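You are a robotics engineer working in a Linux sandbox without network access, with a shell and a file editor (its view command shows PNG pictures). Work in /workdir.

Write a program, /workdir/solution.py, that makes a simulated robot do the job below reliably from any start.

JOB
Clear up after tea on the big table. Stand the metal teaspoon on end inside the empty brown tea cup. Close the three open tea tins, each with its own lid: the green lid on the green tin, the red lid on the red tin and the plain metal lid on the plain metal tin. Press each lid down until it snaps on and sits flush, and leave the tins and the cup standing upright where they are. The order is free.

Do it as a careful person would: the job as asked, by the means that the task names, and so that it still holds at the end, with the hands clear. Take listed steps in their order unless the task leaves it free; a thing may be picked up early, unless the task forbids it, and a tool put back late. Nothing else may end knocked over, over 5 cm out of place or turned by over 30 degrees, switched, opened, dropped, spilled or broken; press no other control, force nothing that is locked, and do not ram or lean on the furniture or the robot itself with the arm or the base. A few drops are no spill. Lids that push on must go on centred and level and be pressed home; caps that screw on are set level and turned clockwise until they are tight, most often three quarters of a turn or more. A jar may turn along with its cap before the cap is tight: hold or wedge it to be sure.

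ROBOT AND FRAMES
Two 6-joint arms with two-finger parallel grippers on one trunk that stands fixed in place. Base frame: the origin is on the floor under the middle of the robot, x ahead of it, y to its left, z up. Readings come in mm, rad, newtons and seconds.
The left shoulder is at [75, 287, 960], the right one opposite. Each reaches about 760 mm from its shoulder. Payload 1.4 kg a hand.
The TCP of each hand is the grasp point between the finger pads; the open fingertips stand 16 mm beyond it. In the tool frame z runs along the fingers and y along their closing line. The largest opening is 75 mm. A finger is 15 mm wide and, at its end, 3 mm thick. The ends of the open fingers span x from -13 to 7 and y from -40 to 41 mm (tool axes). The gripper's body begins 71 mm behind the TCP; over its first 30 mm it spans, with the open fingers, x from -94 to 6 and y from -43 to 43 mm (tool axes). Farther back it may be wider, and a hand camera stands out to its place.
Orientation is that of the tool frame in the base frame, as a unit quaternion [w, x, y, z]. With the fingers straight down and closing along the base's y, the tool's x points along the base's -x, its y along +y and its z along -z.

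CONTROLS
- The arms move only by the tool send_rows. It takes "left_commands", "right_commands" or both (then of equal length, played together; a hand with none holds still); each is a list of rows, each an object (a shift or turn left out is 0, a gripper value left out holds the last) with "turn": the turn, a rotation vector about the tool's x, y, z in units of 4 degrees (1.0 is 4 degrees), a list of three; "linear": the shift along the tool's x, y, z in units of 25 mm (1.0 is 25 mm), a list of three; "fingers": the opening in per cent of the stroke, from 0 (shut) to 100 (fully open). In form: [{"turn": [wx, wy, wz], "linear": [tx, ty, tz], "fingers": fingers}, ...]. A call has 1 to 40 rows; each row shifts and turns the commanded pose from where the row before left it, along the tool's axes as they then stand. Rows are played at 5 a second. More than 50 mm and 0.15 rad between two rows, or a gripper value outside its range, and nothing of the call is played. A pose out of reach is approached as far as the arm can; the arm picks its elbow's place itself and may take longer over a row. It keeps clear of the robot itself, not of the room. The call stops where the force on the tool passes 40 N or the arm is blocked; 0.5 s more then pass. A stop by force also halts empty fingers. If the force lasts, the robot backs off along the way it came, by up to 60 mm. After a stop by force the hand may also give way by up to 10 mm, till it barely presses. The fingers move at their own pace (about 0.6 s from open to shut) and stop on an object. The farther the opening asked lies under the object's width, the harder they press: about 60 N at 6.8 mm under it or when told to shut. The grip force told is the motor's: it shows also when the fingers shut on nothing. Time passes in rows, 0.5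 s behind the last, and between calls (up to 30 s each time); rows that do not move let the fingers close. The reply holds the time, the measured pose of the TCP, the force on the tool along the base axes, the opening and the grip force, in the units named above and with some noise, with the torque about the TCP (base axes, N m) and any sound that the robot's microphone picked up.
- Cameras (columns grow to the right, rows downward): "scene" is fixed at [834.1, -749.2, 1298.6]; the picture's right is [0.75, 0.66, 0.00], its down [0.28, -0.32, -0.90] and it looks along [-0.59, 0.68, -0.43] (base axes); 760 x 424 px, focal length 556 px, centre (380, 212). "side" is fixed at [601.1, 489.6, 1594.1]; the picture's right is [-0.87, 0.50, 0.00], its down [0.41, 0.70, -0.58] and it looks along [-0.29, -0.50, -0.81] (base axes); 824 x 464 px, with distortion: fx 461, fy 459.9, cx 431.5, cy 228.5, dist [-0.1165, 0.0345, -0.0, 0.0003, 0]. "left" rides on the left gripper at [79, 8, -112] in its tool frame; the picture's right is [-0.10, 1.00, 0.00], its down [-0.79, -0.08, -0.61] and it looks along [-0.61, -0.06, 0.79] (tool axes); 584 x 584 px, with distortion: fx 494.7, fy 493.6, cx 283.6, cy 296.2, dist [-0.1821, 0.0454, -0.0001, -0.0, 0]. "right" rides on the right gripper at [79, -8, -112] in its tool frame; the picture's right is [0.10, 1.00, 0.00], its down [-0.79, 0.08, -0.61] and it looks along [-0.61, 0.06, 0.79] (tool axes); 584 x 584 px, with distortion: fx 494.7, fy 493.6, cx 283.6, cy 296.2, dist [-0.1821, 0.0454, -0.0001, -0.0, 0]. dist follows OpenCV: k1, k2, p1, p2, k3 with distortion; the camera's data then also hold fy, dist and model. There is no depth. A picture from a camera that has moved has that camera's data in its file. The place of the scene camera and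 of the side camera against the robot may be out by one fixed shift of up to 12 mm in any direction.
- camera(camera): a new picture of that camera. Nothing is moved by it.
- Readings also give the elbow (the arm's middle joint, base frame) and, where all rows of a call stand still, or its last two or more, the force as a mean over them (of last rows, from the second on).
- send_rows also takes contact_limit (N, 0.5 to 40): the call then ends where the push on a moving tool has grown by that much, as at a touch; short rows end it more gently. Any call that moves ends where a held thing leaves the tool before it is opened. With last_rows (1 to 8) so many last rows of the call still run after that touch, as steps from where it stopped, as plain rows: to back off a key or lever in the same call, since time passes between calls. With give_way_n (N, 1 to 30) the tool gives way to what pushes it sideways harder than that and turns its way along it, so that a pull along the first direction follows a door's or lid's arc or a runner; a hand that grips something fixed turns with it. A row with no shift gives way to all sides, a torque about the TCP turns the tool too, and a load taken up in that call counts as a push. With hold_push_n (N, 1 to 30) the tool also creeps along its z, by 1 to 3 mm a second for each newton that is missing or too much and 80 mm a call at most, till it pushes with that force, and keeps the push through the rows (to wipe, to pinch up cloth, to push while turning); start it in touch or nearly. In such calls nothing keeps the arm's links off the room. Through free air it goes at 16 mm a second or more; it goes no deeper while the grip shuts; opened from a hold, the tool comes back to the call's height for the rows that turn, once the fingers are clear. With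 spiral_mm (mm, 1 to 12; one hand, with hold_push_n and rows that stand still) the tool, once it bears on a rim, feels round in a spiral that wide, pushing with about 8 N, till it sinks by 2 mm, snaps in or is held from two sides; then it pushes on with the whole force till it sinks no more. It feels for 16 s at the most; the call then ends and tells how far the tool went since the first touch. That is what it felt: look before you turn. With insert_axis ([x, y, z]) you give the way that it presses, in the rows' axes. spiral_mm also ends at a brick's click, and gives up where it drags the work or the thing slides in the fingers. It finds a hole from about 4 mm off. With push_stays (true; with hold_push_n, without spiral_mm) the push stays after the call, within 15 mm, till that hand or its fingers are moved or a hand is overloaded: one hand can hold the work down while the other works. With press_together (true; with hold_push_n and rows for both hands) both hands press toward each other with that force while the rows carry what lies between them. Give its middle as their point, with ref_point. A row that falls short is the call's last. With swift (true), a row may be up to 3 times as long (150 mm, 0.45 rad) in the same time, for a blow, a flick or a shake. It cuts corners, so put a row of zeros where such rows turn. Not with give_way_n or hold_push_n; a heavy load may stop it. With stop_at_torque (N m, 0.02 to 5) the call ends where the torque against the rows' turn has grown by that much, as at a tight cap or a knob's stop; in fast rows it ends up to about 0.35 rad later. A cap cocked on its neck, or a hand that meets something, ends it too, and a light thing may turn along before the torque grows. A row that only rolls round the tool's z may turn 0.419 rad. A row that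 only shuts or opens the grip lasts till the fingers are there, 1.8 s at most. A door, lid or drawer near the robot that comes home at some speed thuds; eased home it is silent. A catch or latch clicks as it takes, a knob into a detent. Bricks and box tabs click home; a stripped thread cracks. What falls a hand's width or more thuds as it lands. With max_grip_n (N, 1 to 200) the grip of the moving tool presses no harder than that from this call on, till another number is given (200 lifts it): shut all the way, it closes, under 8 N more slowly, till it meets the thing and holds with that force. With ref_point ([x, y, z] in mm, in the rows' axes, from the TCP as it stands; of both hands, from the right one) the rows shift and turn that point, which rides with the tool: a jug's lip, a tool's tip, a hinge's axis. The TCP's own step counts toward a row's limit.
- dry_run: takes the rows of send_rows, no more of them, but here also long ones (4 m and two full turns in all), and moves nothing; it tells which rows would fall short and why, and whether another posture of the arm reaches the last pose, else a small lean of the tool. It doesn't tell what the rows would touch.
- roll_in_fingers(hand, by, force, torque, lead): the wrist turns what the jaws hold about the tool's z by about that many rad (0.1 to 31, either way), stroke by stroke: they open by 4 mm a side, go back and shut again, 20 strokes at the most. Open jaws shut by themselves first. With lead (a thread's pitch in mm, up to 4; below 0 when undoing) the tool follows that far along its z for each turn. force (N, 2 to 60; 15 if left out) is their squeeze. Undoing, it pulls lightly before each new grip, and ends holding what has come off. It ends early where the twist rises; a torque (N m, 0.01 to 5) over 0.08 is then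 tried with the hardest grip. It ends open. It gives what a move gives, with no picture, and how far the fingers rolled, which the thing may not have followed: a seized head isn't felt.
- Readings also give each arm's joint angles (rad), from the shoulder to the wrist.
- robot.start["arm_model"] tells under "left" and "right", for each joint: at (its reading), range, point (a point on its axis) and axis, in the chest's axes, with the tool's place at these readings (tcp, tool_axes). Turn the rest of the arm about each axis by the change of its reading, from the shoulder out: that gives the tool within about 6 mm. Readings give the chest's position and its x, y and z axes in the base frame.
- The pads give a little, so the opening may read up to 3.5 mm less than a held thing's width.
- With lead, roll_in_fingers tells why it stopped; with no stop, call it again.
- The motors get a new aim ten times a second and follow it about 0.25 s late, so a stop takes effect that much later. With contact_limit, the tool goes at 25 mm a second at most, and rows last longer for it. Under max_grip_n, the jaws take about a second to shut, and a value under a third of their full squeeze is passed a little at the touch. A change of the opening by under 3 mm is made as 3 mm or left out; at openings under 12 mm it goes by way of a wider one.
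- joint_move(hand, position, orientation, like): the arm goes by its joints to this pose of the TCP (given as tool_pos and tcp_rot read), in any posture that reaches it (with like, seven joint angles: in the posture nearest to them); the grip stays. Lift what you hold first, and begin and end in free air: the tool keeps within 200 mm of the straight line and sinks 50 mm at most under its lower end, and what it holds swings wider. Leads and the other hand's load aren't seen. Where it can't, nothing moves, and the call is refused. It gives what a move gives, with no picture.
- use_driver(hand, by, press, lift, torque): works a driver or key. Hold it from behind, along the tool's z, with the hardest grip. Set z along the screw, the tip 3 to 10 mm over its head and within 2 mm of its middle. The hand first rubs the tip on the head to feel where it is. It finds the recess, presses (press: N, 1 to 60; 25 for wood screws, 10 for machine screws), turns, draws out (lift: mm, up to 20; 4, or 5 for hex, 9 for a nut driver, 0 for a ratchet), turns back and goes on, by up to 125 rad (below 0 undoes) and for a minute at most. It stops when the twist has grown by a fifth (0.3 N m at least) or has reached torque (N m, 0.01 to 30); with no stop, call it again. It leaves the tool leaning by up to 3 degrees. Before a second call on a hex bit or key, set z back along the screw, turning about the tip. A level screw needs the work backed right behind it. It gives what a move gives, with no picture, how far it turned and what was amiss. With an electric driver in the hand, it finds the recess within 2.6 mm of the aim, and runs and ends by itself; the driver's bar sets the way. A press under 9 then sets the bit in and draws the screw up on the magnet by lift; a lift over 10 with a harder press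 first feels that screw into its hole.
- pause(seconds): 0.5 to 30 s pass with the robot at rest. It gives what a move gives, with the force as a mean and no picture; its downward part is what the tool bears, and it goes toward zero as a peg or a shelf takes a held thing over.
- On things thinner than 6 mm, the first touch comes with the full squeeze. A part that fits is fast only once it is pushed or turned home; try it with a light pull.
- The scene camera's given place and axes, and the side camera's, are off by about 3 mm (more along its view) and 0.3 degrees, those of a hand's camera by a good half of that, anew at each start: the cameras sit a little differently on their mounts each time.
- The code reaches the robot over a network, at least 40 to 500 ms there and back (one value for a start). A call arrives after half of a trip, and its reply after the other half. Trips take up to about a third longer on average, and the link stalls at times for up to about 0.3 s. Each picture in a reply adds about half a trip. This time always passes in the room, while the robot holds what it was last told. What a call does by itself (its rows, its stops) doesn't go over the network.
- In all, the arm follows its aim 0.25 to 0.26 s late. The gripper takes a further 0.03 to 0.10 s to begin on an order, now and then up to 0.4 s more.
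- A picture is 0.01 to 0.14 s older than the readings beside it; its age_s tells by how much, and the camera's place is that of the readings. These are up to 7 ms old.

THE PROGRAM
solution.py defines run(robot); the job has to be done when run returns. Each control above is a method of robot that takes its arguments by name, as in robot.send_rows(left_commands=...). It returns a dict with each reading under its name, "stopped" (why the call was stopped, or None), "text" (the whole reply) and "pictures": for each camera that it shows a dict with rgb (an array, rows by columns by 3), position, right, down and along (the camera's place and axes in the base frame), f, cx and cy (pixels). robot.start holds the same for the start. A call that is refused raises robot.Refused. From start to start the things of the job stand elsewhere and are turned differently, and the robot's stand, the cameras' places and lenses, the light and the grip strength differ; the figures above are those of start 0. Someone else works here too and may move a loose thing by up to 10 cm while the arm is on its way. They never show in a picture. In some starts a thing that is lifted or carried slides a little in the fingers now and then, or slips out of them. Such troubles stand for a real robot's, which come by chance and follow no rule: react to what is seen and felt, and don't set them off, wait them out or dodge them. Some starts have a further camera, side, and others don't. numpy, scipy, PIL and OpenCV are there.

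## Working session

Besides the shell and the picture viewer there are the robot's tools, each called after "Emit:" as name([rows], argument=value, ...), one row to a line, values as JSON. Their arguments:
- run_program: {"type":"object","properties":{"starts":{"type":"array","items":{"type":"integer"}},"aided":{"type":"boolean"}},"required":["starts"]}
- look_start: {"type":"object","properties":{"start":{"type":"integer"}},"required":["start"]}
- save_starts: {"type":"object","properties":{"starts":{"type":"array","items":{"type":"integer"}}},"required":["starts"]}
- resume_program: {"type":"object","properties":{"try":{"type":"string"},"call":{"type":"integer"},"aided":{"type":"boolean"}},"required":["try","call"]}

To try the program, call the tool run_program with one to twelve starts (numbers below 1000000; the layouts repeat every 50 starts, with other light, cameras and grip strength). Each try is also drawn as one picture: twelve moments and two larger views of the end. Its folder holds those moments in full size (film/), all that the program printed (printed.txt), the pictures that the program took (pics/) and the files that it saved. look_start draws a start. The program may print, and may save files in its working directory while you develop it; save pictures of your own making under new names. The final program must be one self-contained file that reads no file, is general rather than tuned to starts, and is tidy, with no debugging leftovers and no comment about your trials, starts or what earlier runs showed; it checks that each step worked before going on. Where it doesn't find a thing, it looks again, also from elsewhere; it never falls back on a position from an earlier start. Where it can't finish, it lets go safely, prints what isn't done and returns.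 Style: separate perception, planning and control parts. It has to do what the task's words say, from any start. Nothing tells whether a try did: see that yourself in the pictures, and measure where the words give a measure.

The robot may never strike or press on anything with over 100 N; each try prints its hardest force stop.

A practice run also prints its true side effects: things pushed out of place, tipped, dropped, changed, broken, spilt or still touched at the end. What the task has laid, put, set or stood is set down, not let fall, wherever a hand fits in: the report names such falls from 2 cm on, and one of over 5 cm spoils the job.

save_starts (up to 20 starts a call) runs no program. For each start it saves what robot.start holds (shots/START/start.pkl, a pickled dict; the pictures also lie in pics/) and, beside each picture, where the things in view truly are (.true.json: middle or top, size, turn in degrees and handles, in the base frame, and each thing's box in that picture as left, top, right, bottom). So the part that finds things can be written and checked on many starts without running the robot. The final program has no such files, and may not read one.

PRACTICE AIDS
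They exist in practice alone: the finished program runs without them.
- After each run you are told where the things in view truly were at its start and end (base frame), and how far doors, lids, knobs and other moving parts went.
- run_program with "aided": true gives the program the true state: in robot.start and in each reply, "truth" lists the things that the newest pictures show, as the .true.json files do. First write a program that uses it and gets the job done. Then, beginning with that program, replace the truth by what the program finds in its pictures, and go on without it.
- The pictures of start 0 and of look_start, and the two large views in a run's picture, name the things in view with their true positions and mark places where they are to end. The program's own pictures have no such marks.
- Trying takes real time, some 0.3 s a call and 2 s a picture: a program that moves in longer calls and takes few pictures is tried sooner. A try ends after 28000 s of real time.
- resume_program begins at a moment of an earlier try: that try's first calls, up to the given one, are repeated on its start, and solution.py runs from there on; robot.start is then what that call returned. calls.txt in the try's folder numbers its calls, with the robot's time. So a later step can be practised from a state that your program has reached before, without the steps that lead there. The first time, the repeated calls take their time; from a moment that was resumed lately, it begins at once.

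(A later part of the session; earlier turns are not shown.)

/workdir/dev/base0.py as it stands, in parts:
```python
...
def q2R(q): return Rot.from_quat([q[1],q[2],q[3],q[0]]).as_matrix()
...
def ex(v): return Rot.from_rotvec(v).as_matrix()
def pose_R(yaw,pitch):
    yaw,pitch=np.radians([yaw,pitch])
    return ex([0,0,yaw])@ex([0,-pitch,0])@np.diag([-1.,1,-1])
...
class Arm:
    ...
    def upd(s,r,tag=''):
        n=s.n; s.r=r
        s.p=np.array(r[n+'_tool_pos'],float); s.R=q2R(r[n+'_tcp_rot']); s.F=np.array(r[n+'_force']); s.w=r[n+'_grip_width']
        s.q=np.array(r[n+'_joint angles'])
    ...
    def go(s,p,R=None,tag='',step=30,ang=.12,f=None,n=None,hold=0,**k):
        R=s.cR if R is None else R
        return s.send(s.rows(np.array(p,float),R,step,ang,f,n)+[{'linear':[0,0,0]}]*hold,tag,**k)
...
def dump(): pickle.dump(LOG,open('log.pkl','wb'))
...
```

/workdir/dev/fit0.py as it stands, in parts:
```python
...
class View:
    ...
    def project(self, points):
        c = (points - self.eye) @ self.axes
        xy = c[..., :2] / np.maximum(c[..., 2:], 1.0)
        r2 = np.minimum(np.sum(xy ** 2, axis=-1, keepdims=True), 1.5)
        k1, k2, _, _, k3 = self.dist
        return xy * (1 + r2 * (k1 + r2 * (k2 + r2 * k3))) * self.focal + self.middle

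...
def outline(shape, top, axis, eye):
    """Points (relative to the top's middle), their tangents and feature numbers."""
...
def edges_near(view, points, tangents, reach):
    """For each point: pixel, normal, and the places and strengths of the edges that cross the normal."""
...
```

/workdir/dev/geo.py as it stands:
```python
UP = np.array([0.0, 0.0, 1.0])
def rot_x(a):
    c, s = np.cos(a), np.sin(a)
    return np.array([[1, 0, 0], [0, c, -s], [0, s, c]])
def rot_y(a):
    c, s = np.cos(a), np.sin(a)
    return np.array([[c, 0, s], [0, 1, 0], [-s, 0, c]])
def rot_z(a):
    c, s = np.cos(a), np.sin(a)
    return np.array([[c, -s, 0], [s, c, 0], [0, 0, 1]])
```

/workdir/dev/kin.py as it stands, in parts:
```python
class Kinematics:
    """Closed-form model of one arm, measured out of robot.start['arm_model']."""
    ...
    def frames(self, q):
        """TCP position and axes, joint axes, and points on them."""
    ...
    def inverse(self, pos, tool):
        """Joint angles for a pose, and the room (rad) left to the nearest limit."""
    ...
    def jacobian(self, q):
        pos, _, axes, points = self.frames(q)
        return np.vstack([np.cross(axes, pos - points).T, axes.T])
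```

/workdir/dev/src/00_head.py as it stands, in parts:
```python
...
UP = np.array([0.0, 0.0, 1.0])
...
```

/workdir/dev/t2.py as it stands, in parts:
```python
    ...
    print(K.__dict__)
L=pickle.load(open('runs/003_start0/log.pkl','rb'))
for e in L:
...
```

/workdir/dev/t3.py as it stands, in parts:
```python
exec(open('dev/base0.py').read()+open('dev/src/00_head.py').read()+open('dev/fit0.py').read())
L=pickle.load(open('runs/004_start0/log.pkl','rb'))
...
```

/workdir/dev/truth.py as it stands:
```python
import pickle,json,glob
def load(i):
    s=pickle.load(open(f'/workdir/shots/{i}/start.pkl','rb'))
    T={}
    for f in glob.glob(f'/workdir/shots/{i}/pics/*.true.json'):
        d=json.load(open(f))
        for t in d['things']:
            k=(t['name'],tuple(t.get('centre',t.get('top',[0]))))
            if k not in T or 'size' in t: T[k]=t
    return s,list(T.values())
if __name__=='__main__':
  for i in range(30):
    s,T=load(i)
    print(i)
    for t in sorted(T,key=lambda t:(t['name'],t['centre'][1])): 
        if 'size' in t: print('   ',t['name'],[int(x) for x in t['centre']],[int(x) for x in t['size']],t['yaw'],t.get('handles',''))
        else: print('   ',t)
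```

Emit:
run_program(starts=[0], aided=true)

```text
start 0: the program ran to its end; ended at 69 s after 62 calls; force stops 0; side effects: caddy/cap is still touched; picture: runs/005_start0/film.png
truly, at the start (base frame, mm): tea caddy middle [542.0, -261.0, 794.0], turned -133.0 degrees; tea caddy middle [521.0, 68.0, 794.0], turned 67.0 degrees; tea tin middle [540.0, -119.0, 805.0], turned -172.0 degrees; teaspoon middle [438.0, -45.0, 747.0], turned 91.0 degrees; brown tea cup middle [484.0, 301.0, 779.0], turned -99.0 degrees; tea caddy lid middle [400.0, 90.0, 754.0], turned 90.0 degrees; tea caddy lid middle [400.0, -290.0, 754.0], turned 90.0 degrees; tea tin lid middle [390.0, -170.0, 754.0], turned 90.0 degrees
truly, at the end (base frame, mm): tea caddy middle [543.0, -260.0, 795.0], turned -134.0 degrees; tea caddy middle [521.0, 68.0, 794.0], turned 67.0 degrees; tea tin middle [540.0, -119.0, 805.0], turned -172.0 degrees; teaspoon middle [438.0, -45.0, 747.0], turned 91.0 degrees; brown tea cup middle [484.0, 301.0, 779.0], turned -99.0 degrees; tea caddy lid middle [566.0, -256.0, 863.0], turned 97.0 degrees; takoyaki griddle switch middle [611.0, -390.0, 770.0], turned to -0.0 degrees (shut 0.0, open 20.0); takoyaki griddle middle [700.0, -320.0, 775.0], turned -90.0 degrees; green tea cup middle [650.0, -110.0, 779.0], turned 90.0 degrees; tea tin lid middle [390.0, -170.0, 754.0], turned 90.0 degrees; tea caddy lid middle [400.0, 90.0, 754.0], turned 90.0 degrees; sesame mortar middle [680.0, 40.0, 772.0], turned 90.0 degrees; pestle middle [680.0, 146.0, 753.0], turned 91.0 degrees; takoyaki griddle cord middle [974.0, -336.0, 753.0]; octopus dumpling middle [930.0, -465.0, 759.0], turned 140.0 degrees; tongs middle [980.0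, -144.0, 755.0], turned 90.0 degrees
truly, parts that move: takoyaki griddle switch turns from 0 (shut) to 20 (open) degrees: -0 at the start, -0 to -0 on the way, -0 at the end
95196822
tin [ 545.08 -257.16  840.64] [0.07 0.   1.  ] 0.6921694550704056 rel [8.13 1.09 2.67] [ 0.53  2.98 -0.05]
down       t=54.8 cmd[ 544.86 -259.69  839.99] err[ 8.14 -0.21 26.81] rot[ 0.65 -2.66 -0.13] F[-0.7 -0.8  8.7] w=72.9 g=60.1  []
[] [([542.0, -261.0, 795.0], 0), ([553.0, -259.0, 864.0], 1)]
held [-3.73  3.74 -2.74] [-0.59 -0.01 -0.81] 0.6601155459952768
tin [ 545.17 -257.68  840.43] [0.07 0.01 1.  ] 0.6951510896542779 rel [8.74 1.27 2.71] [ 0.39  3.04 -0.04]
down       t=57.0 cmd[ 544.57 -259.71  836.  ] err[12.63  1.31 30.  ] rot[ 1.02 -3.85 -0.12] F[-1.6 -0.4  9.7] w=72.9 g=60.2  []
[] [([543.0, -260.0, 794.0], 0), ([557.0, -258.0, 863.0], 1)]
held [-3.88  3.26 -2.49] [-0.61  0.   -0.79] 0.6572875675723936
tin [ 545.43 -258.05  840.07] [0.07 0.01 1.  ] 0.6971768374308785 rel [12.79  2.64  2.21] [ 0.26  2.97 -0.04]
down       t=59.2 cmd[ 544.28 -259.74  832.01] err[13.92  1.44 33.99] rot[ 1.13 -4.32 -0.08] F[ 0.5  0.3 10.1] w=72.9 g=59.8  []
[] [([543.0, -260.0, 794.0], 0), ([558.0, -258.0, 864.0], 1)]
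held [-4.15  3.84 -2.75] [-0.61  0.   -0.79] 0.6797268029377793
tin [ 545.16 -257.44  840.58] [0.07 0.02 1.  ] 0.6896086386746564 rel [14.22  2.75  2.08] [-0.41  2.93 -0.02]
down       t=61.4 cmd[ 544.01 -259.81  828.02] err[15.39  1.91 37.88] rot[ 1.1  -4.58  0.03] F[-1.5 -0.6 10.4] w=72.9 g=60.1  []
[] [([543.0, -260.0, 794.0], 0), ([560.0, -257.0, 864.0], 1)]
held [-4.12  3.35 -2.66] [-0.61  0.   -0.79] 0.6647920255496291
tin [ 545.15 -257.7   840.44] [0.07 0.01 1.  ] 0.6987631348105131 rel [15.52  2.92  2.04] [-0.11  3.15 -0.03]
down       t=63.7 cmd[ 543.74 -259.86  824.03] err[17.16  2.06 41.47] rot[ 1.21 -5.19  0.07] F[-1.6 -1.4 12.6] w=72.9 g=60.2  []
[] [([543.0, -260.0, 795.0], 0), ([561.0, -257.0, 863.0], 1)]
held [-4.25  3.88 -2.22] [-0.63 -0.   -0.78] 0.6367324691579042
tin [ 544.98 -257.8   843.61] [-0.03 -0.01  1.  ] 0.6519098802147777 rel [17.21  3.72 -1.77] [ 0.84 -2.89  0.  ]
down       t=66.0 cmd[ 543.85 -259.83  820.03] err[18.75  2.73 45.07] rot[ 1.43 -5.81  0.15] F[-3.8 -1.6 13.4] w=72.9 g=59.8  []
[] [([543.0, -260.0, 795.0], 0), ([563.0, -256.0, 863.0], 0)]
held [-4.58  3.69 -1.91] [-0.64  0.   -0.77] 0.7126177822806326
tin [ 544.43 -257.35  844.47] [-0.03 -0.    1.  ] 0.6749489641804595 rel [19.74  3.72 -3.04] [ 0.76 -3.54  0.01]
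down       t=68.3 cmd[ 543.98 -259.82  816.03] err[20.72  2.72 48.57] rot[ 1.47 -6.28  0.04] F[-4.9  0.  14.1] w=72.9 g=60.1  []
[] [([543.0, -260.0, 795.0], 1), ([565.0, -256.0, 863.0], 0)]
```

```bash
cd /workdir; head -62 runs/005_start0/printed.txt | cut -c1-150 | grep -v '^\[\] '; python3 -c "
import cv2,numpy as np,pickle
L=[e for e in pickle.load(open('runs/005_start0/log.pkl','rb')) if e['r'].get('pictures')]
ims=[]
for i in [2,3,4,7,9,14]:
    e=L[i]
    im=list(e['r']['pictures'].values())[0]['rgb'][::-1,::-1,::-1][150:,100:500].copy()
    cv2.putText(im,f'{i} '+e['tag'],(5,20),0,.6,(255,255,255),2); ims.append(im)
cv2.imwrite('pics/a.png',np.vstack([np.hstack(ims[k:k+3]) for k in range(0,len(ims),3)]))
"
```

```text
           t=1.9 cmd[ 300. -350.  950.] err[-0.4 -1.9  1.7] rot[0.09 0.08 0.13] F[ 3.9 -2.4  1.8] w=75.0 g=0.1  []
look       t=4.2 cmd[ 370. -290.  803.] err[ 0.3 -1.   1.8] rot[ 0.04 -0.38  0.25] F[-0.6 -1.7  1.6] w=75.0 g=0.1  []
lid [ 399.34 -285.53  760.92] [0.02 0.   1.  ] 0.7727983413917361
pre        t=6.4 cmd[ 359.29 -285.53  758.77] err[ 0.91 -0.07  1.23] rot[-0.14 -0.19  0.19] F[0.3 0.1 0.6] w=75.0 g=0.1  []
pre+       t=7.4 cmd[ 358.38 -285.46  757.54] err[1.12 0.96 1.46] rot[-0.26 -0.17  0.43] F[ 1.3 -1.5  1. ] w=75.0 g=0.0  []
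pre+       t=8.4 cmd[ 358.17 -286.48  757.31] err[1.33 1.08 1.79] rot[-0.21 -0.31  0.45] F[-0.3  0.6  1.8] w=75.0 g=0.1  []
lid [ 400.48 -286.58  760.68] [ 0.02 -0.    1.  ] 0.7866461490922679
pre2       t=10.2 cmd[ 370.35 -286.56  755.32] err[-1.45  0.66  1.08] rot[-0.07 -0.15 -0.03] F[-2.5  0.5  2.2] w=75.0 g=0.0  []
pre2+      t=11.2 cmd[ 371.8  -287.22  754.24] err[-2.9   0.22 -0.24] rot[-0.08  0.07 -0.17] F[-3.5 -1.2  2.6] w=75.0 g=0.0  []
pre2+      t=12.2 cmd[ 373.25 -286.78  755.56] err[-1.95  0.28 -0.56] rot[-0.11 -0.13 -0.27] F[-2.2 -0.5  0.1] w=75.0 g=0.0  []
pre2+      t=13.2 cmd[ 372.3  -286.83  755.87] err[-1.   -0.07 -0.87] rot[-0.13 -0.24 -0.37] F[-0.9  0.6 -0.6] w=75.0 g=0.2  []
in         t=15.9 cmd[ 402.3  -286.83  755.24] err[1.3  0.33 2.36] rot[-0.1  -0.75 -0.48] F[-2.7  0.8  1.5] w=75.0 g=0.1  []
lid [ 400.79 -285.56  762.39] [ 0.01 -0.02  1.  ] 0.43935107218710867 [-0.39  0.93 -5.55]
shut       t=18.4 cmd[ 402.3  -286.83  755.24] err[1.5  0.33 2.56] rot[-0.2  -0.49 -0.15] F[-2.4  0.2  0.8] w=72.9 g=59.9  []
lid [ 405.38 -283.3   762.11] [ 0.03 -0.01  1.  ] 0.7086318602312568 [-3.74  3.19 -2.68] [-0.59 -0.01 -0.81]
lift       t=20.9 cmd[ 402.3  -286.83  905.24] err[-1.6  -1.37 -5.24] rot[-0.17  0.7  -0.26] F[ 0.8  1.1 -1.8] w=72.9 g=60.1  []
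over       t=23.0 cmd[ 535.39 -261.19  889.69] err[-1.29 -1.71  2.41] rot[ 0.06 -0.49  0.17] F[-4.7 -1.7  0. ] w=72.9 g=59.8  []
held [-3.64  3.34 -2.86] [-0.59 -0.   -0.81] 0.746463289037357
tin [ 544.31 -257.06  841.08] [ 0.04 -0.    1.  ] 0.7344741197935987 [0.59 0.15 0.82 0.01 0.01] rel [-9.86 -2.36 27.46] [-0.25  0.38  0.01]
gap25      t=24.9 cmd[ 545.2  -260.46  889.63] err[-1.8  -1.44  2.47] rot[ 0.21 -0.27  0.1 ] F[-4.3 -0.2  0.1] w=72.9 g=60.0  []
gap25+     t=25.9 cmd[ 546.99 -259.03  887.17] err[-3.19 -2.47  1.93] rot[ 0.25 -0.21  0.13] F[-2.3 -0.6 -0.6] w=72.9 g=59.8  []
gap25+     t=27.0 cmd[ 548.39 -257.99  887.7 ] err[-2.19 -2.11  2.5 ] rot[ 0.4  -0.37  0.32] F[-6.  -1.7 -0.9] w=72.9 g=59.7  []
gap25+     t=28.0 cmd[ 547.39 -258.35  887.14] err[-1.39 -2.55  3.06] rot[ 0.26 -0.48  0.15] F[1.3 0.  0.9] w=72.9 g=59.5  []
held [-3.76  3.15 -2.43] [-0.59 -0.   -0.81] 0.747374653786658
tin [ 545.34 -257.19  841.93] [-0.   -0.01  1.  ] 0.633463028715302 [0.44 0.14 0.65 0.01 0.01] rel [ 1.31 -0.51 24.4 ] [ 0.44 -2.36 -0.02]
gap14      t=29.8 cmd[ 543.68 -260.7   879.73] err[-3.18 -1.6  -7.63] rot[-0.12  1.42  0.12] F[ 5.1  0.8 -1. ] w=72.9 g=60.4  []
gap14+     t=30.8 cmd[ 546.86 -259.09  887.36] err[-3.76 -1.81 -7.76] rot[-0.09  1.22  0.25] F[ 0.1  1.  -1. ] w=72.9 g=59.3  []
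gap14+     t=31.8 cmd[ 547.45 -258.89  887.49] err[-4.25 -1.81 -7.89] rot[-0.09  1.38  0.36] F[-2.4 -1.3 -2. ] w=72.9 g=59.9  []
held [-3.61  3.13 -2.85] [-0.59 -0.01 -0.81] 0.7549216666724874
tin [ 545.16 -257.43  841.6 ] [ 0.05 -0.01  1.  ] 0.6918812490668274 [0.63 0.15 0.85 0.01 0.01] rel [-0.78  0.15 14.45] [-0.24  2.59  0.03]
gap7       t=33.5 cmd[ 545.37 -260.79  872.19] err[ 0.73 -0.51  3.91] rot[ 0.02 -0.45 -0.09] F[-3.  -0.9  0.3] w=72.9 g=60.3  []
gap7+      t=34.6 cmd[ 544.64 -260.28  868.28] err[ 1.56 -1.02  6.72] rot[ 0.03 -0.76 -0.16] F[ 0.2 -0.5  1.3] w=72.9 g=60.1  []
gap7+      t=35.6 cmd[ 543.82 -259.77  865.47] err[ 0.88 -1.03  4.93] rot[-0.22 -0.47 -0.18] F[-4.  -0.9  1. ] w=72.9 g=59.5  []
gap7+      t=36.9 cmd[ 544.49 -259.76  867.26] err[ 0.41 -1.44  3.14] rot[-0.02 -0.35 -0.23] F[-1.8  0.4  0.4] w=72.9 g=60.2  []
held [-3.27  3.79 -3.9 ] [-0.58 -0.02 -0.82] 0.6517139213338022
tin [ 544.37 -257.77  842.08] [0.04 0.   1.  ] 0.6850839122225392 [0.8  0.19 1.06 0.01 0.01] rel [0.19 1.05 5.41] [-1.44  0.15  0.05]
gap3       t=38.6 cmd[ 544.88 -261.68  868.09] err[ 0.22 -1.42  2.41] rot[ 0.28 -0.27 -0.16] F[0.3 0.1 0.8] w=72.9 g=60.1  []
gap3+      t=39.6 cmd[ 544.66 -260.25  865.68] err[ 0.24 -2.15  3.82] rot[ 0.48 -0.6  -0.27] F[ 1.7 -0.1  0.9] w=72.9 g=60.1  []
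gap3+      t=40.7 cmd[ 544.64 -259.53  864.27] err[-0.94 -2.07  4.13] rot[ 0.28 -0.63 -0.25] F[-1.9 -1.2  0.6] w=72.9 g=59.8  []
gap3+      t=41.8 cmd[ 545.83 -259.6   863.96] err[-1.63 -2.    3.74] rot[ 0.19 -0.63 -0.28] F[-5.5 -1.   0.2] w=72.9 g=59.9  []
held [-3.91  3.34 -2.71] [-0.59 -0.   -0.81] 0.6732279504080106
tin [ 544.22 -257.71  839.59] [0.02 0.   1.  ] 0.509571897521127 rel [ 0.25 -1.05  4.48] [ 1.24 -1.94 -0.02]
down       t=44.0 cmd[ 545.75 -259.6   859.96] err[-1.15 -1.6   7.34] rot[ 0.2  -0.74 -0.28] F[-4.2 -0.8  1.2] w=72.9 g=59.7  []
held [-3.73  3.24 -2.85] [-0.59 -0.01 -0.81] 0.6771979828295389
tin [ 544.2  -257.4   839.72] [0.01 0.01 1.  ] 0.5216008491327244 rel [ 0.48 -0.97  3.97] [ 0.69 -2.66  0.02]
down       t=46.3 cmd[ 545.73 -259.63  855.96] err[ 2.17 -1.17 11.34] rot[ 0.42 -1.36 -0.21] F[-2.1 -0.6  3.4] w=72.9 g=59.9  []
held [-3.21  3.47 -3.23] [-0.59 -0.01 -0.81] 0.7031899348245838
tin [ 544.05 -257.37  841.95] [0.03 0.   1.  ] 0.6625445595274232 rel [ 3.55 -0.31  1.78] [ 0.72 -0.41 -0.02]
down       t=48.4 cmd[ 545.6  -259.64  851.96] err[ 4.7  -0.56 15.04] rot[ 0.45 -1.94 -0.31] F[-2.8 -0.5  5. ] w=72.9 g=59.4  []
held [-3.82  3.39 -2.77] [-0.59 -0.   -0.81] 0.6685821189723449
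tin [ 544.48 -257.59  841.52] [0.04 0.   1.  ] 0.6681080606696476 rel [6.51 0.38 1.87] [ 0.8   0.62 -0.04]
down       t=50.6 cmd[ 545.43 -259.66  847.97] err[ 6.47  0.06 18.93] rot[ 0.54 -2.41 -0.16] F[-1.5 -0.6  4.5] w=72.9 g=59.3  []
held [-3.8   3.17 -2.88] [-0.59 -0.01 -0.81] 0.6312067729746813
tin [ 545.12 -257.5   840.87] [0.07 0.   1.  ] 0.6925788890533157 rel [7.65 0.89 2.51] [ 0.45  2.86 -0.04]
down       t=52.7 cmd[ 545.15 -259.67  843.98] err[ 7.15  0.17 22.82] rot[ 0.65 -2.55 -0.13] F[ 0.3 -0.8  7.5] w=72.9 g=59.8  []
held [-3.87  3.73 -2.86] [-0.59 -0.   -0.81] 0.6533920395196822
tin [ 545.08 -257.16  840.64] [0.07 0.   1.  ] 0.6921694550704056 rel [8.13 1.09 2.67] [ 0.53  2.98 -0.05]
```

View /workdir/pics/a.png

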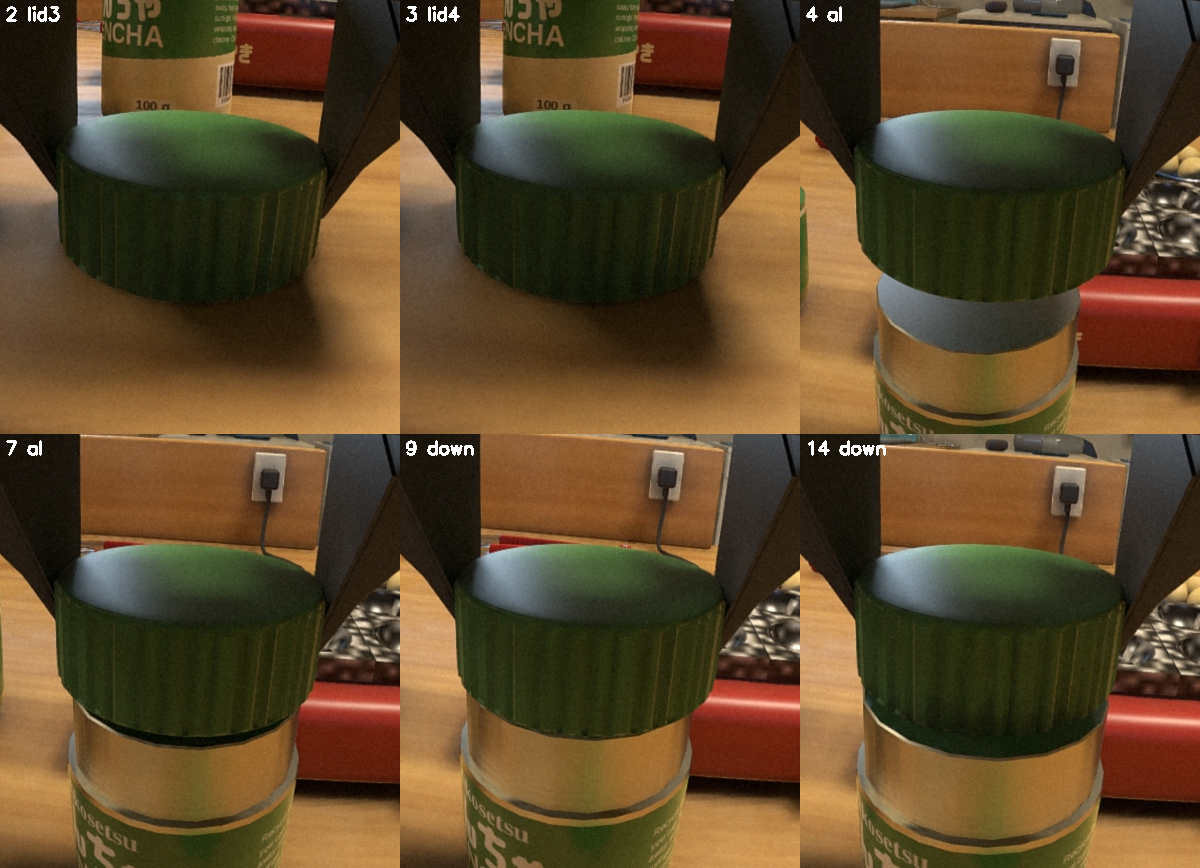

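```bash
cd /workdir; cat > dev/t4.py <<'E'
exec(open('dev/base0.py').read()+open('dev/geo.py').read()+open('dev/kin.py').read())
s=pickle.load(open('shots/0/start.pkl','rb'))
K=Kinematics(s['arm_model']['right'],np.array(s['chest position']))
L=pickle.load(open('runs/005_start0/log.pkl','rb'))
for e in L[14:]:
    r=e['r']
    if 'time_s' not in r: continue
    qc,room=K.inverse(e['cp'],e['cR'])
    qm=(np.array(r['right_joint angles'])[[0,1,3,4,5,6]]-K.zero)*K.sign
    J=K.jacobian(qm); J[:3]/=1000
    tau=J.T@np.r_[r.get('right_mean force',r['right_force']),r['right_moment']]
    print(e['tag'].ljust(7),np.round(qc*1000).astype(int),np.round((qm-qc)*1000).astype(int),tau,r['right_moment'])
E
python3 dev/t4.py
```

```text
lift    [  45  -31 1985  601   22   34] [ 0 12  7 -7  4  1] [ 0.33  0.48  0.26 -0.07 -0.16  0.07] [-0.01, -0.05, -0.03]
over    [  91  477 1418  660   48   73] [ -4 -13  15  -9  -4  -7] [-0.52  0.28  1.42  1.03  0.16 -0.16] [0.01, -0.05, 0.11]
gap25   [  92  512 1366  676   49   69] [ -5 -13  13  -5  -6  -3] [ 0.09  0.15  1.16  0.86 -0.04 -0.01] [0.02, -0.09, 0.02]
gap25+  [  96  525 1355  678   54   72] [ -9 -17  19  -7 -10  -6] [-0.11  0.42  0.89  0.56  0.   -0.09] [0.02, -0.02, 0.09]
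gap25+  [  98  530 1344  683   57   74] [ -7 -17  20 -10 -11  -8] [-0.52  0.82  2.11  1.43  0.17 -0.13] [0.0, -0.03, 0.07]
gap25+  [  99  528 1348  683   60   76] [ -8 -15  18 -10 -10  -8] [ 0.02 -0.46 -0.64 -0.33 -0.01 -0.07] [-0.02, 0.05, 0.07]
gap14   [  91  489 1461  559   48   72] [-4 16 -3 11 -3 -4] [ 0.16  0.04 -1.27 -1.01 -0.02  0.03] [-0.05, 0.03, -0.03]
gap14+  [  94  480 1451  561   51   76] [-3 10  7  4 -4 -7] [ 0.5   0.45  0.28  0.06 -0.17  0.02] [-0.01, 0.0, 0.02]
gap14+  [  95  480 1451  558   53   78] [-4 10  5  7 -6 -9] [-0.5   1.1   1.43  0.73  0.14 -0.06] [0.03, -0.03, 0.03]
gap7    [  90  538 1396  624   45   68] [-1 -9  1  0  2  0] [-0.33  0.06  0.8   0.6   0.13 -0.04] [-0.01, -0.06, -0.01]
gap7+   [  91  545 1400  619   45   68] [ -2 -13  -3   1   2   0] [-0.23 -0.56 -0.42 -0.1   0.09 -0.05] [-0.02, 0.06, 0.02]
gap7+   [  92  549 1402  617   45   69] [-1 -9 -1  3  4  0] [-0.28 -0.17  0.88  0.75  0.08 -0.02] [0.04, -0.07, 0.0]
gap7+   [  91  548 1398  621   41   69] [-2 -7  3 -2  1  0] [ 0.23 -0.03  0.42  0.35 -0.04  0.02] [-0.04, -0.01, -0.03]
gap3    [  97  547 1397  621   68   62] [-5 -6  4 -4 -5  1] [ 0.01 -0.39 -0.35 -0.14 -0.01  0.04] [0.02, 0.01, -0.03]
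gap3+   [ 101  552 1397  619   72   62] [ -8 -12   7  -5  -8   1] [-0.12 -0.51 -0.77 -0.4  -0.02  0.04] [0.07, 0.07, -0.01]
gap3+   [ 103  558 1392  624   74   61] [ -5 -15  12  -5  -4   2] [-0.48 -0.1   0.44  0.39  0.12 -0.05] [0.05, 0.0, 0.03]
gap3+   [ 102  564 1384  628   72   61] [ -4 -18  17  -9  -2   3] [-0.28  0.4   1.69  1.22  0.1  -0.03] [0.01, -0.02, -0.01]
down    [ 102  569 1392  615   72   61] [ -4 -22   9   0  -2   3] [-0.42 -0.39  0.66  0.75  0.1  -0.07] [0.05, 0.12, 0.05]
down    [ 102  575 1400  601   72   61] [ -4 -25   1   0  -2   3] [-0.17 -1.11 -0.08  0.39  0.03 -0.04] [0.05, 0.1, 0.04]
down    [ 102  581 1408  587   72   61] [ -3 -28  -7   0  -4   3] [-0.04 -1.67 -0.39  0.37 -0.04 -0.03] [0.08, 0.16, 0.06]
down    [ 102  587 1416  574   72   61] [ -4 -32 -12   1  -6   3] [-0.17 -2.5  -1.3  -0.05 -0.04 -0.01] [0.13, 0.21, 0.06]
down    [ 102  592 1424  560   72   61] [ -3 -37 -18  12  -6   3] [-0.03 -3.22 -2.23 -0.51 -0.09 -0.02] [0.13, 0.28, 0.09]
down    [ 102  598 1432  546   72   61] [ -4 -43 -24  20  -6   3] [-0.01 -4.02 -2.59 -0.52 -0.1   0.03] [0.16, 0.29, 0.05]
down    [ 102  604 1440  532   72   61] [ -4 -47 -25   3 -11   5] [-0.18 -3.91 -2.29 -0.31 -0.07 -0.01] [0.17, 0.36, 0.1]
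down    [ 102  610 1448  518   72   61] [ -4 -53 -28   6 -11   5] [-0.24 -4.92 -3.38 -0.81 -0.05  0.04] [0.19, 0.42, 0.05]
down    [ 102  616 1455  505   72   60] [ -4 -59 -33  11 -11   5] [-0.02 -4.76 -2.7  -0.34 -0.09  0.05] [0.16, 0.4, 0.04]
down    [ 102  623 1462  491   72   60] [ -4 -64 -33   7 -13   5] [-0.04 -5.45 -3.28 -0.6  -0.1   0.04] [0.17, 0.39, 0.06]
down    [ 102  631 1467  478   72   60] [ -3 -72 -33   5 -15   5] [-0.06 -5.6  -2.7  -0.09 -0.12  0.05] [0.21, 0.46, 0.07]
down    [ 102  639 1472  466   72   60] [ -4 -79 -35   1 -16   5] [-0.1  -5.82 -2.89 -0.19 -0.07  0.05] [0.17, 0.46, 0.04]
```

```bash
cd /workdir; python3 -c "
import cv2,numpy as np,pickle
L=[e for e in pickle.load(open('runs/005_start0/log.pkl','rb')) if e['r'].get('pictures')]
M=[e for e in pickle.load(open('runs/004_start0/log.pkl','rb')) if e['r'].get('pictures')]
def cr(e,x,y,w=130,h=130): return cv2.resize(list(e['r']['pictures'].values())[0]['rgb'][::-1,::-1,::-1][y:y+h,x:x+w],None,fx=3.5,fy=3.5,interpolation=cv2.INTER_CUBIC)
cv2.imwrite('pics/a.png',np.vstack([np.hstack([cr(L[7],320,440),cr(L[7],320,270),cr(M[8],215,175)]),np.hstack([cr(M[4],185,370),cr(M[5],215,240),cr(M[2],185,380)])]))
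"
```

```text
(no output)
```

View /workdir/pics/a.png

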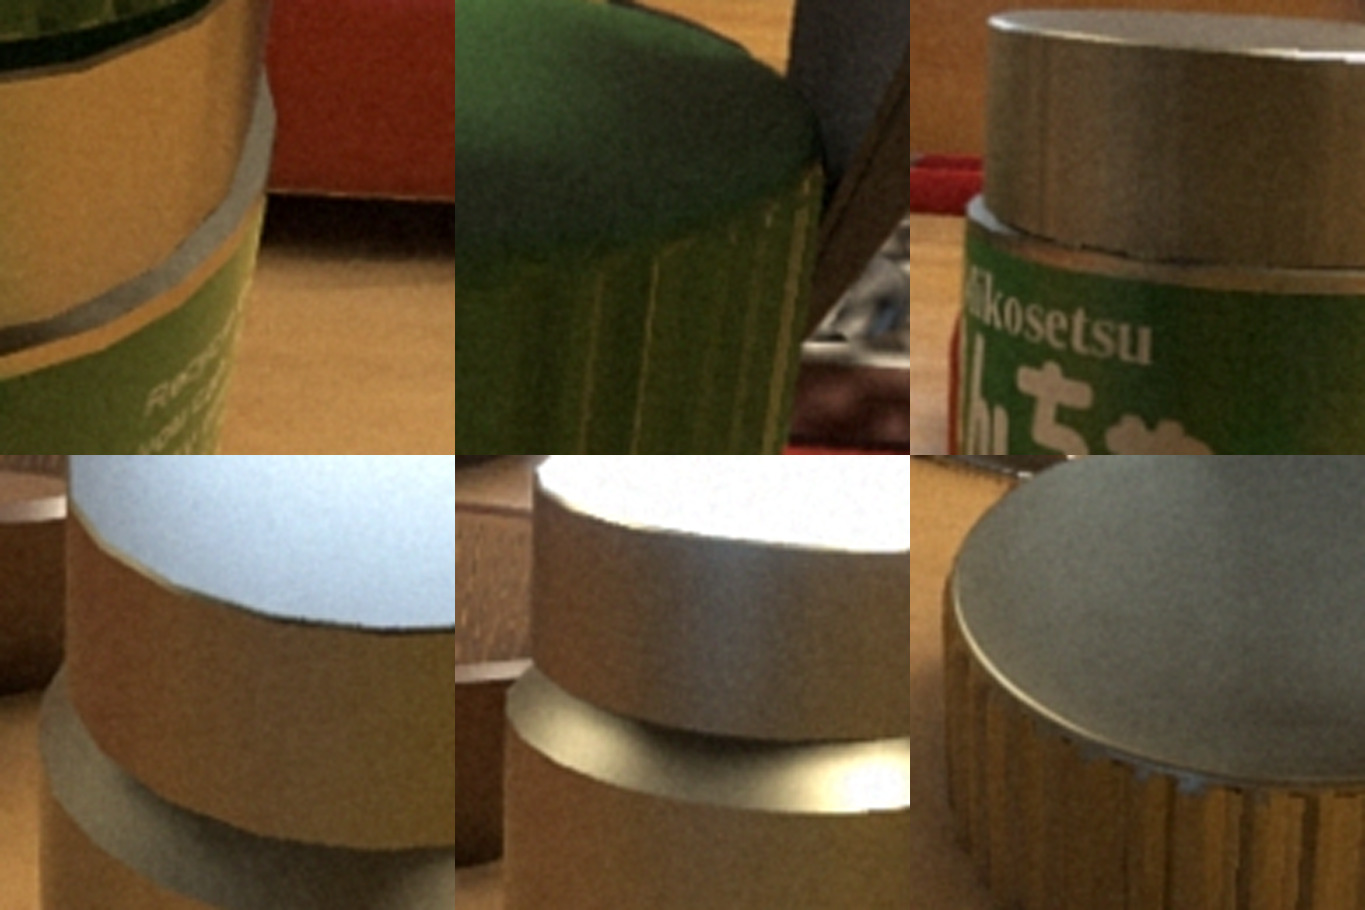

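```bash
cd /workdir; cat > dev/ba.py <<'E'
import sys,copy; sys.path.insert(0,'dev')
exec(open('dev/base0.py').read()+open('dev/src/00_head.py').read()+open('dev/fit0.py').read())
from truth import load
NAMES='l_r l_h l_w l_b  m_r m_h m_w m_b  c_r c_n c_hn c_hl c_hb c_w c_hf c_hm t_r t_n t_hn t_hs t_hf t_w'.split()
P0=np.array([36.2,.5,36.6,28, 35.2,.5,35.6,28, 33.8,33.8,25,25,27.5,36,107,70, 33,33,25,33,123,36.])
def shapes(p):
    d=dict(zip(NAMES,p)); g=lambda k:d[k]
    return {'tea caddy lid':[('rim',g('l_r'),g('l_h')),('wall',g('l_w'),3,g('l_w'),26),('band',g('l_w'),g('l_b'))],
    'tea tin lid':[('rim',g('m_r'),g('m_h')),('wall',g('m_w'),3,g('m_w'),26),('band',g('m_w'),g('m_b'))],
    'tea caddy':[('rim',g('c_r'),0.2),('wall',g('c_n'),3,g('c_n'),20),('wall',g('c_w'),31,g('c_w'),102),('band',g('c_n'),g('c_hn')),('band',g('c_w'),g('c_hl')),('band',g('c_w'),g('c_hb')),('band',g('c_w'),g('c_hf')),('band',g('c_w'),g('c_hm'))],
    'tea tin':[('rim',g('t_r'),0.2),('wall',g('t_n'),3,g('t_n'),20),('wall',g('t_w'),38,g('t_w'),118),('band',g('t_n'),g('t_hn')),('band',g('t_w'),g('t_hs')),('band',g('t_w'),g('t_hf'))]}
def objs(T): return [(t['name'],np.array(t['centre'][:2]+[740+t['size'][2]-(0.0)]),t['size'][2]) for t in T if t['name'] in shapes(P0)]
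def pts(O,p,eye):
    S=shapes(p); out=[outline(S[n],c,UP,eye) for n,c,h in O]
    return np.vstack([o[0]+c for o,(n,c,h) in zip(out,O)]),np.vstack([o[1] for o in out]),np.concatenate([np.full(len(o[0]),k) for k,o in enumerate(out)])
def visible(P,own,O,eye):
    ok=np.ones(len(P),bool); d=P-eye
    for k,(n,c,h) in enumerate(O):
        for s in np.linspace(.3,.98,40):
            q=eye+s*d; ok&=~((own!=k)&(np.hypot(*(q-c)[:,:2].T)<39)&(q[:,2]<c[2]+3))
    return ok
def moved(v,x):
    w=copy.copy(v); w.eye=v.eye+x[:3]; w.axes=ex(x[3:])@v.axes; return w
def lin(v,O,p,reach,shape=False):
    P,Tn,own=pts(O,p,v.eye)
    pix,nrm,place,st,free=edges_near(v,P,Tn,reach)
    free&=visible(P,own,O,v.eye)&(((P-v.eye)@v.axes[:,2])>50); st=st*free[:,None]
    e=np.diag([.01]*3+[1e-5]*3)
    J=np.stack([np.sum((moved(v,d).project(P)-pix)*nrm,1)/d.sum() for d in e],1)
    Js=None
    if shape:
        Js=[]
        for d in np.eye(len(p))*1e-3:
            Q=pts(O,p+d,v.eye)[0]
            Js.append(np.sum((v.project(Q)-pix)*nrm,1)/1e-3 if len(Q)==len(P) else np.zeros(len(P)))
        Js=np.stack(Js,1)
    return J,Js,place,st,free
PR=np.diag([15.**-2]*3+[.06**-2]*3)
def camfit(v0,O,p,x,reaches):
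    for reach in reaches:
        J,_,place,st,free=lin(moved(v0,x),O,p,reach); step=np.zeros(6)
        for sg in np.geomspace(reach/2,max(reach/5,.7),6):
            w=st*np.exp(-.5*((place-(J@step)[:,None])/sg)**2); w/=w.sum(1,keepdims=True)+.15
            n=4*max(sg,1)**2; H=J.T@(J*w.sum(1)[:,None])/n+PR
            step=np.linalg.solve(H,J.T@(w*place).sum(1)/n-PR@x)
        x=x+step
    hit=(st*np.exp(-.5*((place-(J@step)[:,None])/1.2)**2)).max(1)
    return x,hit[free].sum()/(free.sum()+20),free.sum(),np.sqrt(np.diag(np.linalg.inv(H)))
def solve(v,O,p):
    best=None
    for a in np.radians(np.arange(-4.5,4.6,1.5)):
        for b in np.radians(np.arange(-4.5,4.6,1.5)):
            r=camfit(v,O,p,np.r_[0,0,0,a*v.axes[:,0]+b*v.axes[:,1]],(12,))
            if best is None or r[1]>best[1]: best=r
    return camfit(v,O,p,best[0],(10,6,4,3,3))
def logviews(path):
    L=pickle.load(open(path,'rb')); out=[]
    for e in L:
        r=e['r']
        if 'time_s' in r: last=r
        for n,pic in r.get('pictures',{}).items():
            if n in('left','right'): out.append((e['tag'],n,View(pic,(np.array(last[n+'_tool_pos']),q2R(last[n+'_tcp_rot'])),last[n+'_grip_width']),last,r.get('truth')))
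    return out
if __name__=='__main__':
    s,T=load(0); O=objs(T); p=P0.copy(); D=[]
    for tag,n,v,r,_ in logviews('runs/003_start0/log.pkl')+logviews('runs/004_start0/log.pkl')+logviews('runs/005_start0/log.pkl')[:2]:
        x,sc,nf,sd=solve(v,O,p)
        if sc>.42 and nf>90: D.append([v,x,tag,n,r])
    for it in range(12):
        Hs=np.eye(len(p))/2.**2; g=np.zeros(len(p)); sg=[2,2,1.5,1.5,1.2,1.2,1,1,.8,.8,.8,.8][it]
        for d in D:
            v,x=d[:2]; x=d[1]=camfit(v,O,p,x,(4,3))[0]
            J,Js,place,st,free=lin(moved(v,x),O,p,5,True)
            w=st*np.exp(-.5*(place/sg)**2); w/=w.sum(1,keepdims=True)+.15; W=w.sum(1)[:,None]/4; y=(w*place).sum(1)/4
            Hc=np.linalg.inv(J.T@(J*W)+PR); X=Js.T@(J*W)
            Hs+=Js.T@(Js*W)-X@Hc@X.T; g+=Js.T@y-X@Hc@(J.T@y-PR@x)
        p+=np.linalg.solve(Hs,g)
    print({k:(round(a,2),round(b,2)) for k,a,b in zip(NAMES,p.tolist(),np.sqrt(np.diag(np.linalg.inv(Hs))).tolist())})
    for v,x,tag,n,r in D:
        x,sc,nf,sd=camfit(v,O,p,x,(3,)); tcp=np.array(r[n+'_tool_pos'])
        print(tag,n,round(sc,2),nf,'eye',x[:3],'rot',np.degrees(x[3:]),'tcp',x[:3]+np.cross(x[3:],tcp-v.eye),'sd',sd*[1,1,1,57,57,57])
    np.save('dev/p.npy',p)
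E
time python3 dev/ba.py
```

```text
{'l_r': (36.73, 0.07), 'l_h': (-0.21, 0.2), 'l_w': (37.45, 0.09), 'l_b': (26.69, 0.25), 'm_r': (35.62, 0.08), 'm_h': (-0.09, 0.2), 'm_w': (36.57, 0.1), 'm_b': (26.82, 0.25), 'c_r': (33.89, 0.1), 'c_n': (33.88, 0.1), 'c_hn': (23.26, 0.11), 'c_hl': (23.69, 0.11), 'c_hb': (25.93, 0.1), 'c_w': (36.16, 0.06), 'c_hf': (104.82, 0.14), 'c_hm': (71.84, 0.13), 't_r': (32.53, 0.15), 't_n': (32.8, 0.14), 't_hn': (23.61, 0.14), 't_hs': (31.23, 0.13), 't_hf': (123.91, 0.15), 't_w': (35.83, 0.07)}
pre right 0.78 516 eye [-2.57 -2.5   3.85] rot [-0.05 -1.4  -0.83] tcp [-1.32 -4.43  7.01] sd [0.38 0.64 0.77 0.1  0.13 0.08]
low right 0.74 370 eye [-1.91 -1.15  3.82] rot [-0.02 -1.41 -0.69] tcp [-0.7  -2.73  7.02] sd [0.36 0.51 0.52 0.1  0.1  0.09]
tin right 0.71 166 eye [-3.91  0.82  3.49] rot [-0.25 -1.27 -0.77] tcp [-2.81 -1.12  6.35] sd [0.43 0.61 0.74 0.22 0.26 0.2 ]
glid right 0.73 367 eye [-2.44 -2.11  3.71] rot [-0.06 -1.48 -0.86] tcp [-1.14 -4.09  7.06] sd [0.24 0.43 0.44 0.1  0.09 0.08]
glid right 0.71 276 eye [-2.32 -0.98  2.76] rot [-0.39 -1.47 -0.59] tcp [-0.26 -2.68  5.62] sd [0.27 0.54 0.48 0.14 0.13 0.09]
mlid right 0.76 335 eye [-2.34 -1.22  3.7 ] rot [ 0.26 -1.35 -0.81] tcp [-0.49 -2.69  6.73] sd [0.27 0.33 0.44 0.08 0.1  0.07]
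mlid right 0.74 209 eye [-2.38  0.44  2.8 ] rot [-0.05 -1.58 -0.6 ] tcp [ 0.23 -0.71  5.63] sd [0.32 0.53 0.45 0.15 0.13 0.09]
mtin right 0.78 255 eye [-3.34 -1.42  2.6 ] rot [ 0.25 -1.45 -0.94] tcp [-1.35 -3.18  5.85] sd [0.4  0.35 0.54 0.07 0.2  0.11]
mtin right 0.75 404 eye [-2.39 -0.81  3.81] rot [ 0.09 -1.07 -0.97] tcp [-0.64 -2.74  6.11] sd [0.49 0.48 0.57 0.05 0.17 0.11]
mtin right 0.76 257 eye [-2.25 -1.07  3.4 ] rot [ 0.18 -1.32 -0.93] tcp [-0.38 -2.88  6.31] sd [0.32 0.41 0.53 0.06 0.16 0.1 ]
gtin right 0.73 306 eye [-3.61  0.58  4.21] rot [-0.06 -1.18 -0.93] tcp [-2.53 -1.57  6.87] sd [0.47 0.82 0.57 0.1  0.18 0.2 ]
gtin right 0.71 300 eye [-2.34 -1.36  4.37] rot [ 0.07 -1.16 -0.76] tcp [-1.33 -3.04  7.01] sd [0.21 0.39 0.41 0.1  0.12 0.09]
rlid left 0.71 320 eye [-4.62 -0.84  2.86] rot [-0.4  -2.44 -0.89] tcp [-3.76 -2.84  7.96] sd [0.29 0.29 0.49 0.08 0.12 0.06]
spoon left 0.69 201 eye [-3.13 -0.7  -1.42] rot [-0.88 -2.24 -0.82] tcp [-1.2  -3.08  3.01] sd [0.81 0.52 0.51 0.11 0.18 0.13]
spoon left 0.74 202 eye [-2.2  -3.56  1.36] rot [-0.91 -2.8  -1.  ] tcp [-1.47 -4.36  2.95] sd [1.2  0.69 0.82 0.13 0.2  0.17]
spoon left 0.66 111 eye [-5.25 -0.97 -1.34] rot [-0.9  -2.08 -0.85] tcp [-3.63 -3.66  3.52] sd [0.74 2.54 1.24 0.22 0.35 0.49]
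rtin left 0.72 276 eye [-5.42 -1.08  1.45] rot [-0.15 -2.56 -0.86] tcp [-4.21 -2.92  6.67] sd [0.45 0.35 0.55 0.08 0.18 0.12]
lid right 0.74 361 eye [-2.34 -2.11  3.58] rot [-0.04 -1.47 -0.87] tcp [-1.05 -4.11  6.91] sd [0.24 0.42 0.42 0.1  0.09 0.08]
lid2 right 0.7 188 eye [-1.73 -1.41  3.46] rot [-0.11 -1.41 -0.71] tcp [-0.44 -3.11  6.61] sd [0.43 0.45 0.51 0.12 0.15 0.1 ]
real	0m32.612s
user	0m32.920s
sys	0m0.711s
```

```bash
cd /workdir; cat > dev/e4.py <<'E'
def run(robot):
    A=Arm(robot,'right'); A.show=lambda t:None
    K=Kinematics(robot.start['arm_model']['right'],np.array(robot.start['chest position']))
    A.go([300,-350,950],pose_R(0,20)); A.go([540,-261,930],pose_R(0,35),hold=2)
    q0=K.inverse(A.cp,A.cR)[0]; out=[]
    for j in range(6):
        for d in list(range(3,31,3))+list(range(27,-31,-3))+list(range(-27,13,3))+[0]:
            q=q0.copy(); q[j]+=d/1000; p,R=K.frames(q)[:2]
            r=A.go(p,R,hold=0)
            out.append(dict(j=j,d=d,p=A.p,R=A.R,q=A.q,F=A.F,M=r['right_moment'],q0=q0))
    pickle.dump(out,open('fr.pkl','wb'))
E
cat dev/base0.py dev/src/00_head.py dev/kin.py dev/e4.py > solution.py
```

```text
(no output)
```

Emit:
run_program(starts=[0,1])

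```text
start 0: the program ran to its end; ended at 286 s after 272 calls; force stops 0; side effects: none; picture: runs/006_start0/film.png
truly, at the start (base frame, mm): tea caddy middle [542.0, -261.0, 794.0], turned -133.0 degrees; tea caddy middle [521.0, 68.0, 794.0], turned 67.0 degrees; tea tin middle [540.0, -119.0, 805.0], turned -172.0 degrees; teaspoon middle [438.0, -45.0, 747.0], turned 91.0 degrees; brown tea cup middle [484.0, 301.0, 779.0], turned -99.0 degrees; tea caddy lid middle [400.0, 90.0, 754.0], turned 90.0 degrees; tea caddy lid middle [400.0, -290.0, 754.0], turned 90.0 degrees; tea tin lid middle [390.0, -170.0, 754.0], turned 90.0 degrees
truly, at the end (base frame, mm): tea caddy middle [542.0, -261.0, 794.0], turned -133.0 degrees; tea caddy middle [521.0, 68.0, 794.0], turned 67.0 degrees; tea tin middle [540.0, -119.0, 805.0], turned -172.0 degrees; teaspoon middle [438.0, -45.0, 747.0], turned 91.0 degrees; brown tea cup middle [484.0, 301.0, 779.0], turned -99.0 degrees; takoyaki griddle switch middle [611.0, -390.0, 770.0], turned to -0.0 degrees (shut 0.0, open 20.0); tea caddy lid middle [400.0, -290.0, 754.0], turned 90.0 degrees; takoyaki griddle middle [700.0, -320.0, 775.0], turned -90.0 degrees; tea tin lid middle [390.0, -170.0, 754.0], turned 90.0 degrees; green tea cup middle [650.0, -110.0, 779.0], turned 90.0 degrees; tea caddy lid middle [400.0, 90.0, 754.0], turned 90.0 degrees; sesame mortar middle [680.0, 40.0, 772.0], turned 90.0 degrees
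truly, parts that move: takoyaki griddle switch turns from 0 (shut) to 20 (open) degrees: -0 at the start, -0 to -0 on the way, -0 at the end

start 1: the program ran to its end; ended at 209 s after 272 calls; force stops 0; side effects: none; picture: runs/006_start1/film.png
truly, at the start (base frame, mm): tea caddy middle [538.0, -208.0, 794.0], turned 59.0 degrees; tea caddy middle [540.0, 76.0, 794.0], turned 109.0 degrees; tea tin middle [539.0, -68.0, 805.0], turned 118.0 degrees; teaspoon middle [381.0, 53.0, 747.0], turned -177.0 degrees; brown tea cup middle [543.0, 284.0, 779.0], turned -105.0 degrees; tea caddy lid middle [400.0, 140.0, 754.0], turned 90.0 degrees; tea tin lid middle [390.0, -120.0, 754.0], turned 90.0 degrees; tea caddy lid middle [400.0, -240.0, 754.0], turned 90.0 degrees; coffee mill crank middle [690.0, 253.0, 907.0], turned to -0.0 degrees (shut 0.0, open 360.0); takoyaki griddle switch middle [611.0, -340.0, 770.0], turned to -0.0 degrees (shut 0.0, open 20.0)
truly, at the end (base frame, mm): tea caddy middle [538.0, -208.0, 794.0], turned 59.0 degrees; tea caddy middle [540.0, 76.0, 794.0], turned 109.0 degrees; tea tin middle [539.0, -68.0, 805.0], turned 118.0 degrees; teaspoon middle [381.0, 53.0, 747.0], turned -177.0 degrees; brown tea cup middle [543.0, 284.0, 779.0], turned -105.0 degrees; takoyaki griddle switch middle [611.0, -340.0, 770.0], turned to -0.0 degrees (shut 0.0, open 20.0); tea caddy lid middle [400.0, -240.0, 754.0], turned 90.0 degrees; takoyaki griddle middle [700.0, -270.0, 775.0], turned -90.0 degrees; tea tin lid middle [390.0, -120.0, 754.0], turned 90.0 degrees; tea caddy lid middle [400.0, 140.0, 754.0], turned 90.0 degrees; green tea cup middle [650.0, -60.0, 779.0], turned 90.0 degrees; sesame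 mortar middle [680.0, 90.0, 772.0], turned 90.0 degrees; coffee mill crank middle [690.0, 253.0, 907.0], turned to -0.0 degrees (shut 0.0, open 360.0); portable gas stove middle [750.0, -640.0, 785.0], turned -90.0 degrees
truly, parts that move: coffee mill crank turns from 0 (shut) to 360 (open) degrees: -0 at the start, -0 to -0 on the way, -0 at the end; takoyaki griddle switch turns from 0 (shut) to 20 (open) degrees: -0 at the start, -0 to -0 on the way, -0 at the end; portable gas stove cartridge lever slides from 0 (shut) to 30 (open) mm: 0 at the start, 0 to 0 on the way, 0 at the end
```

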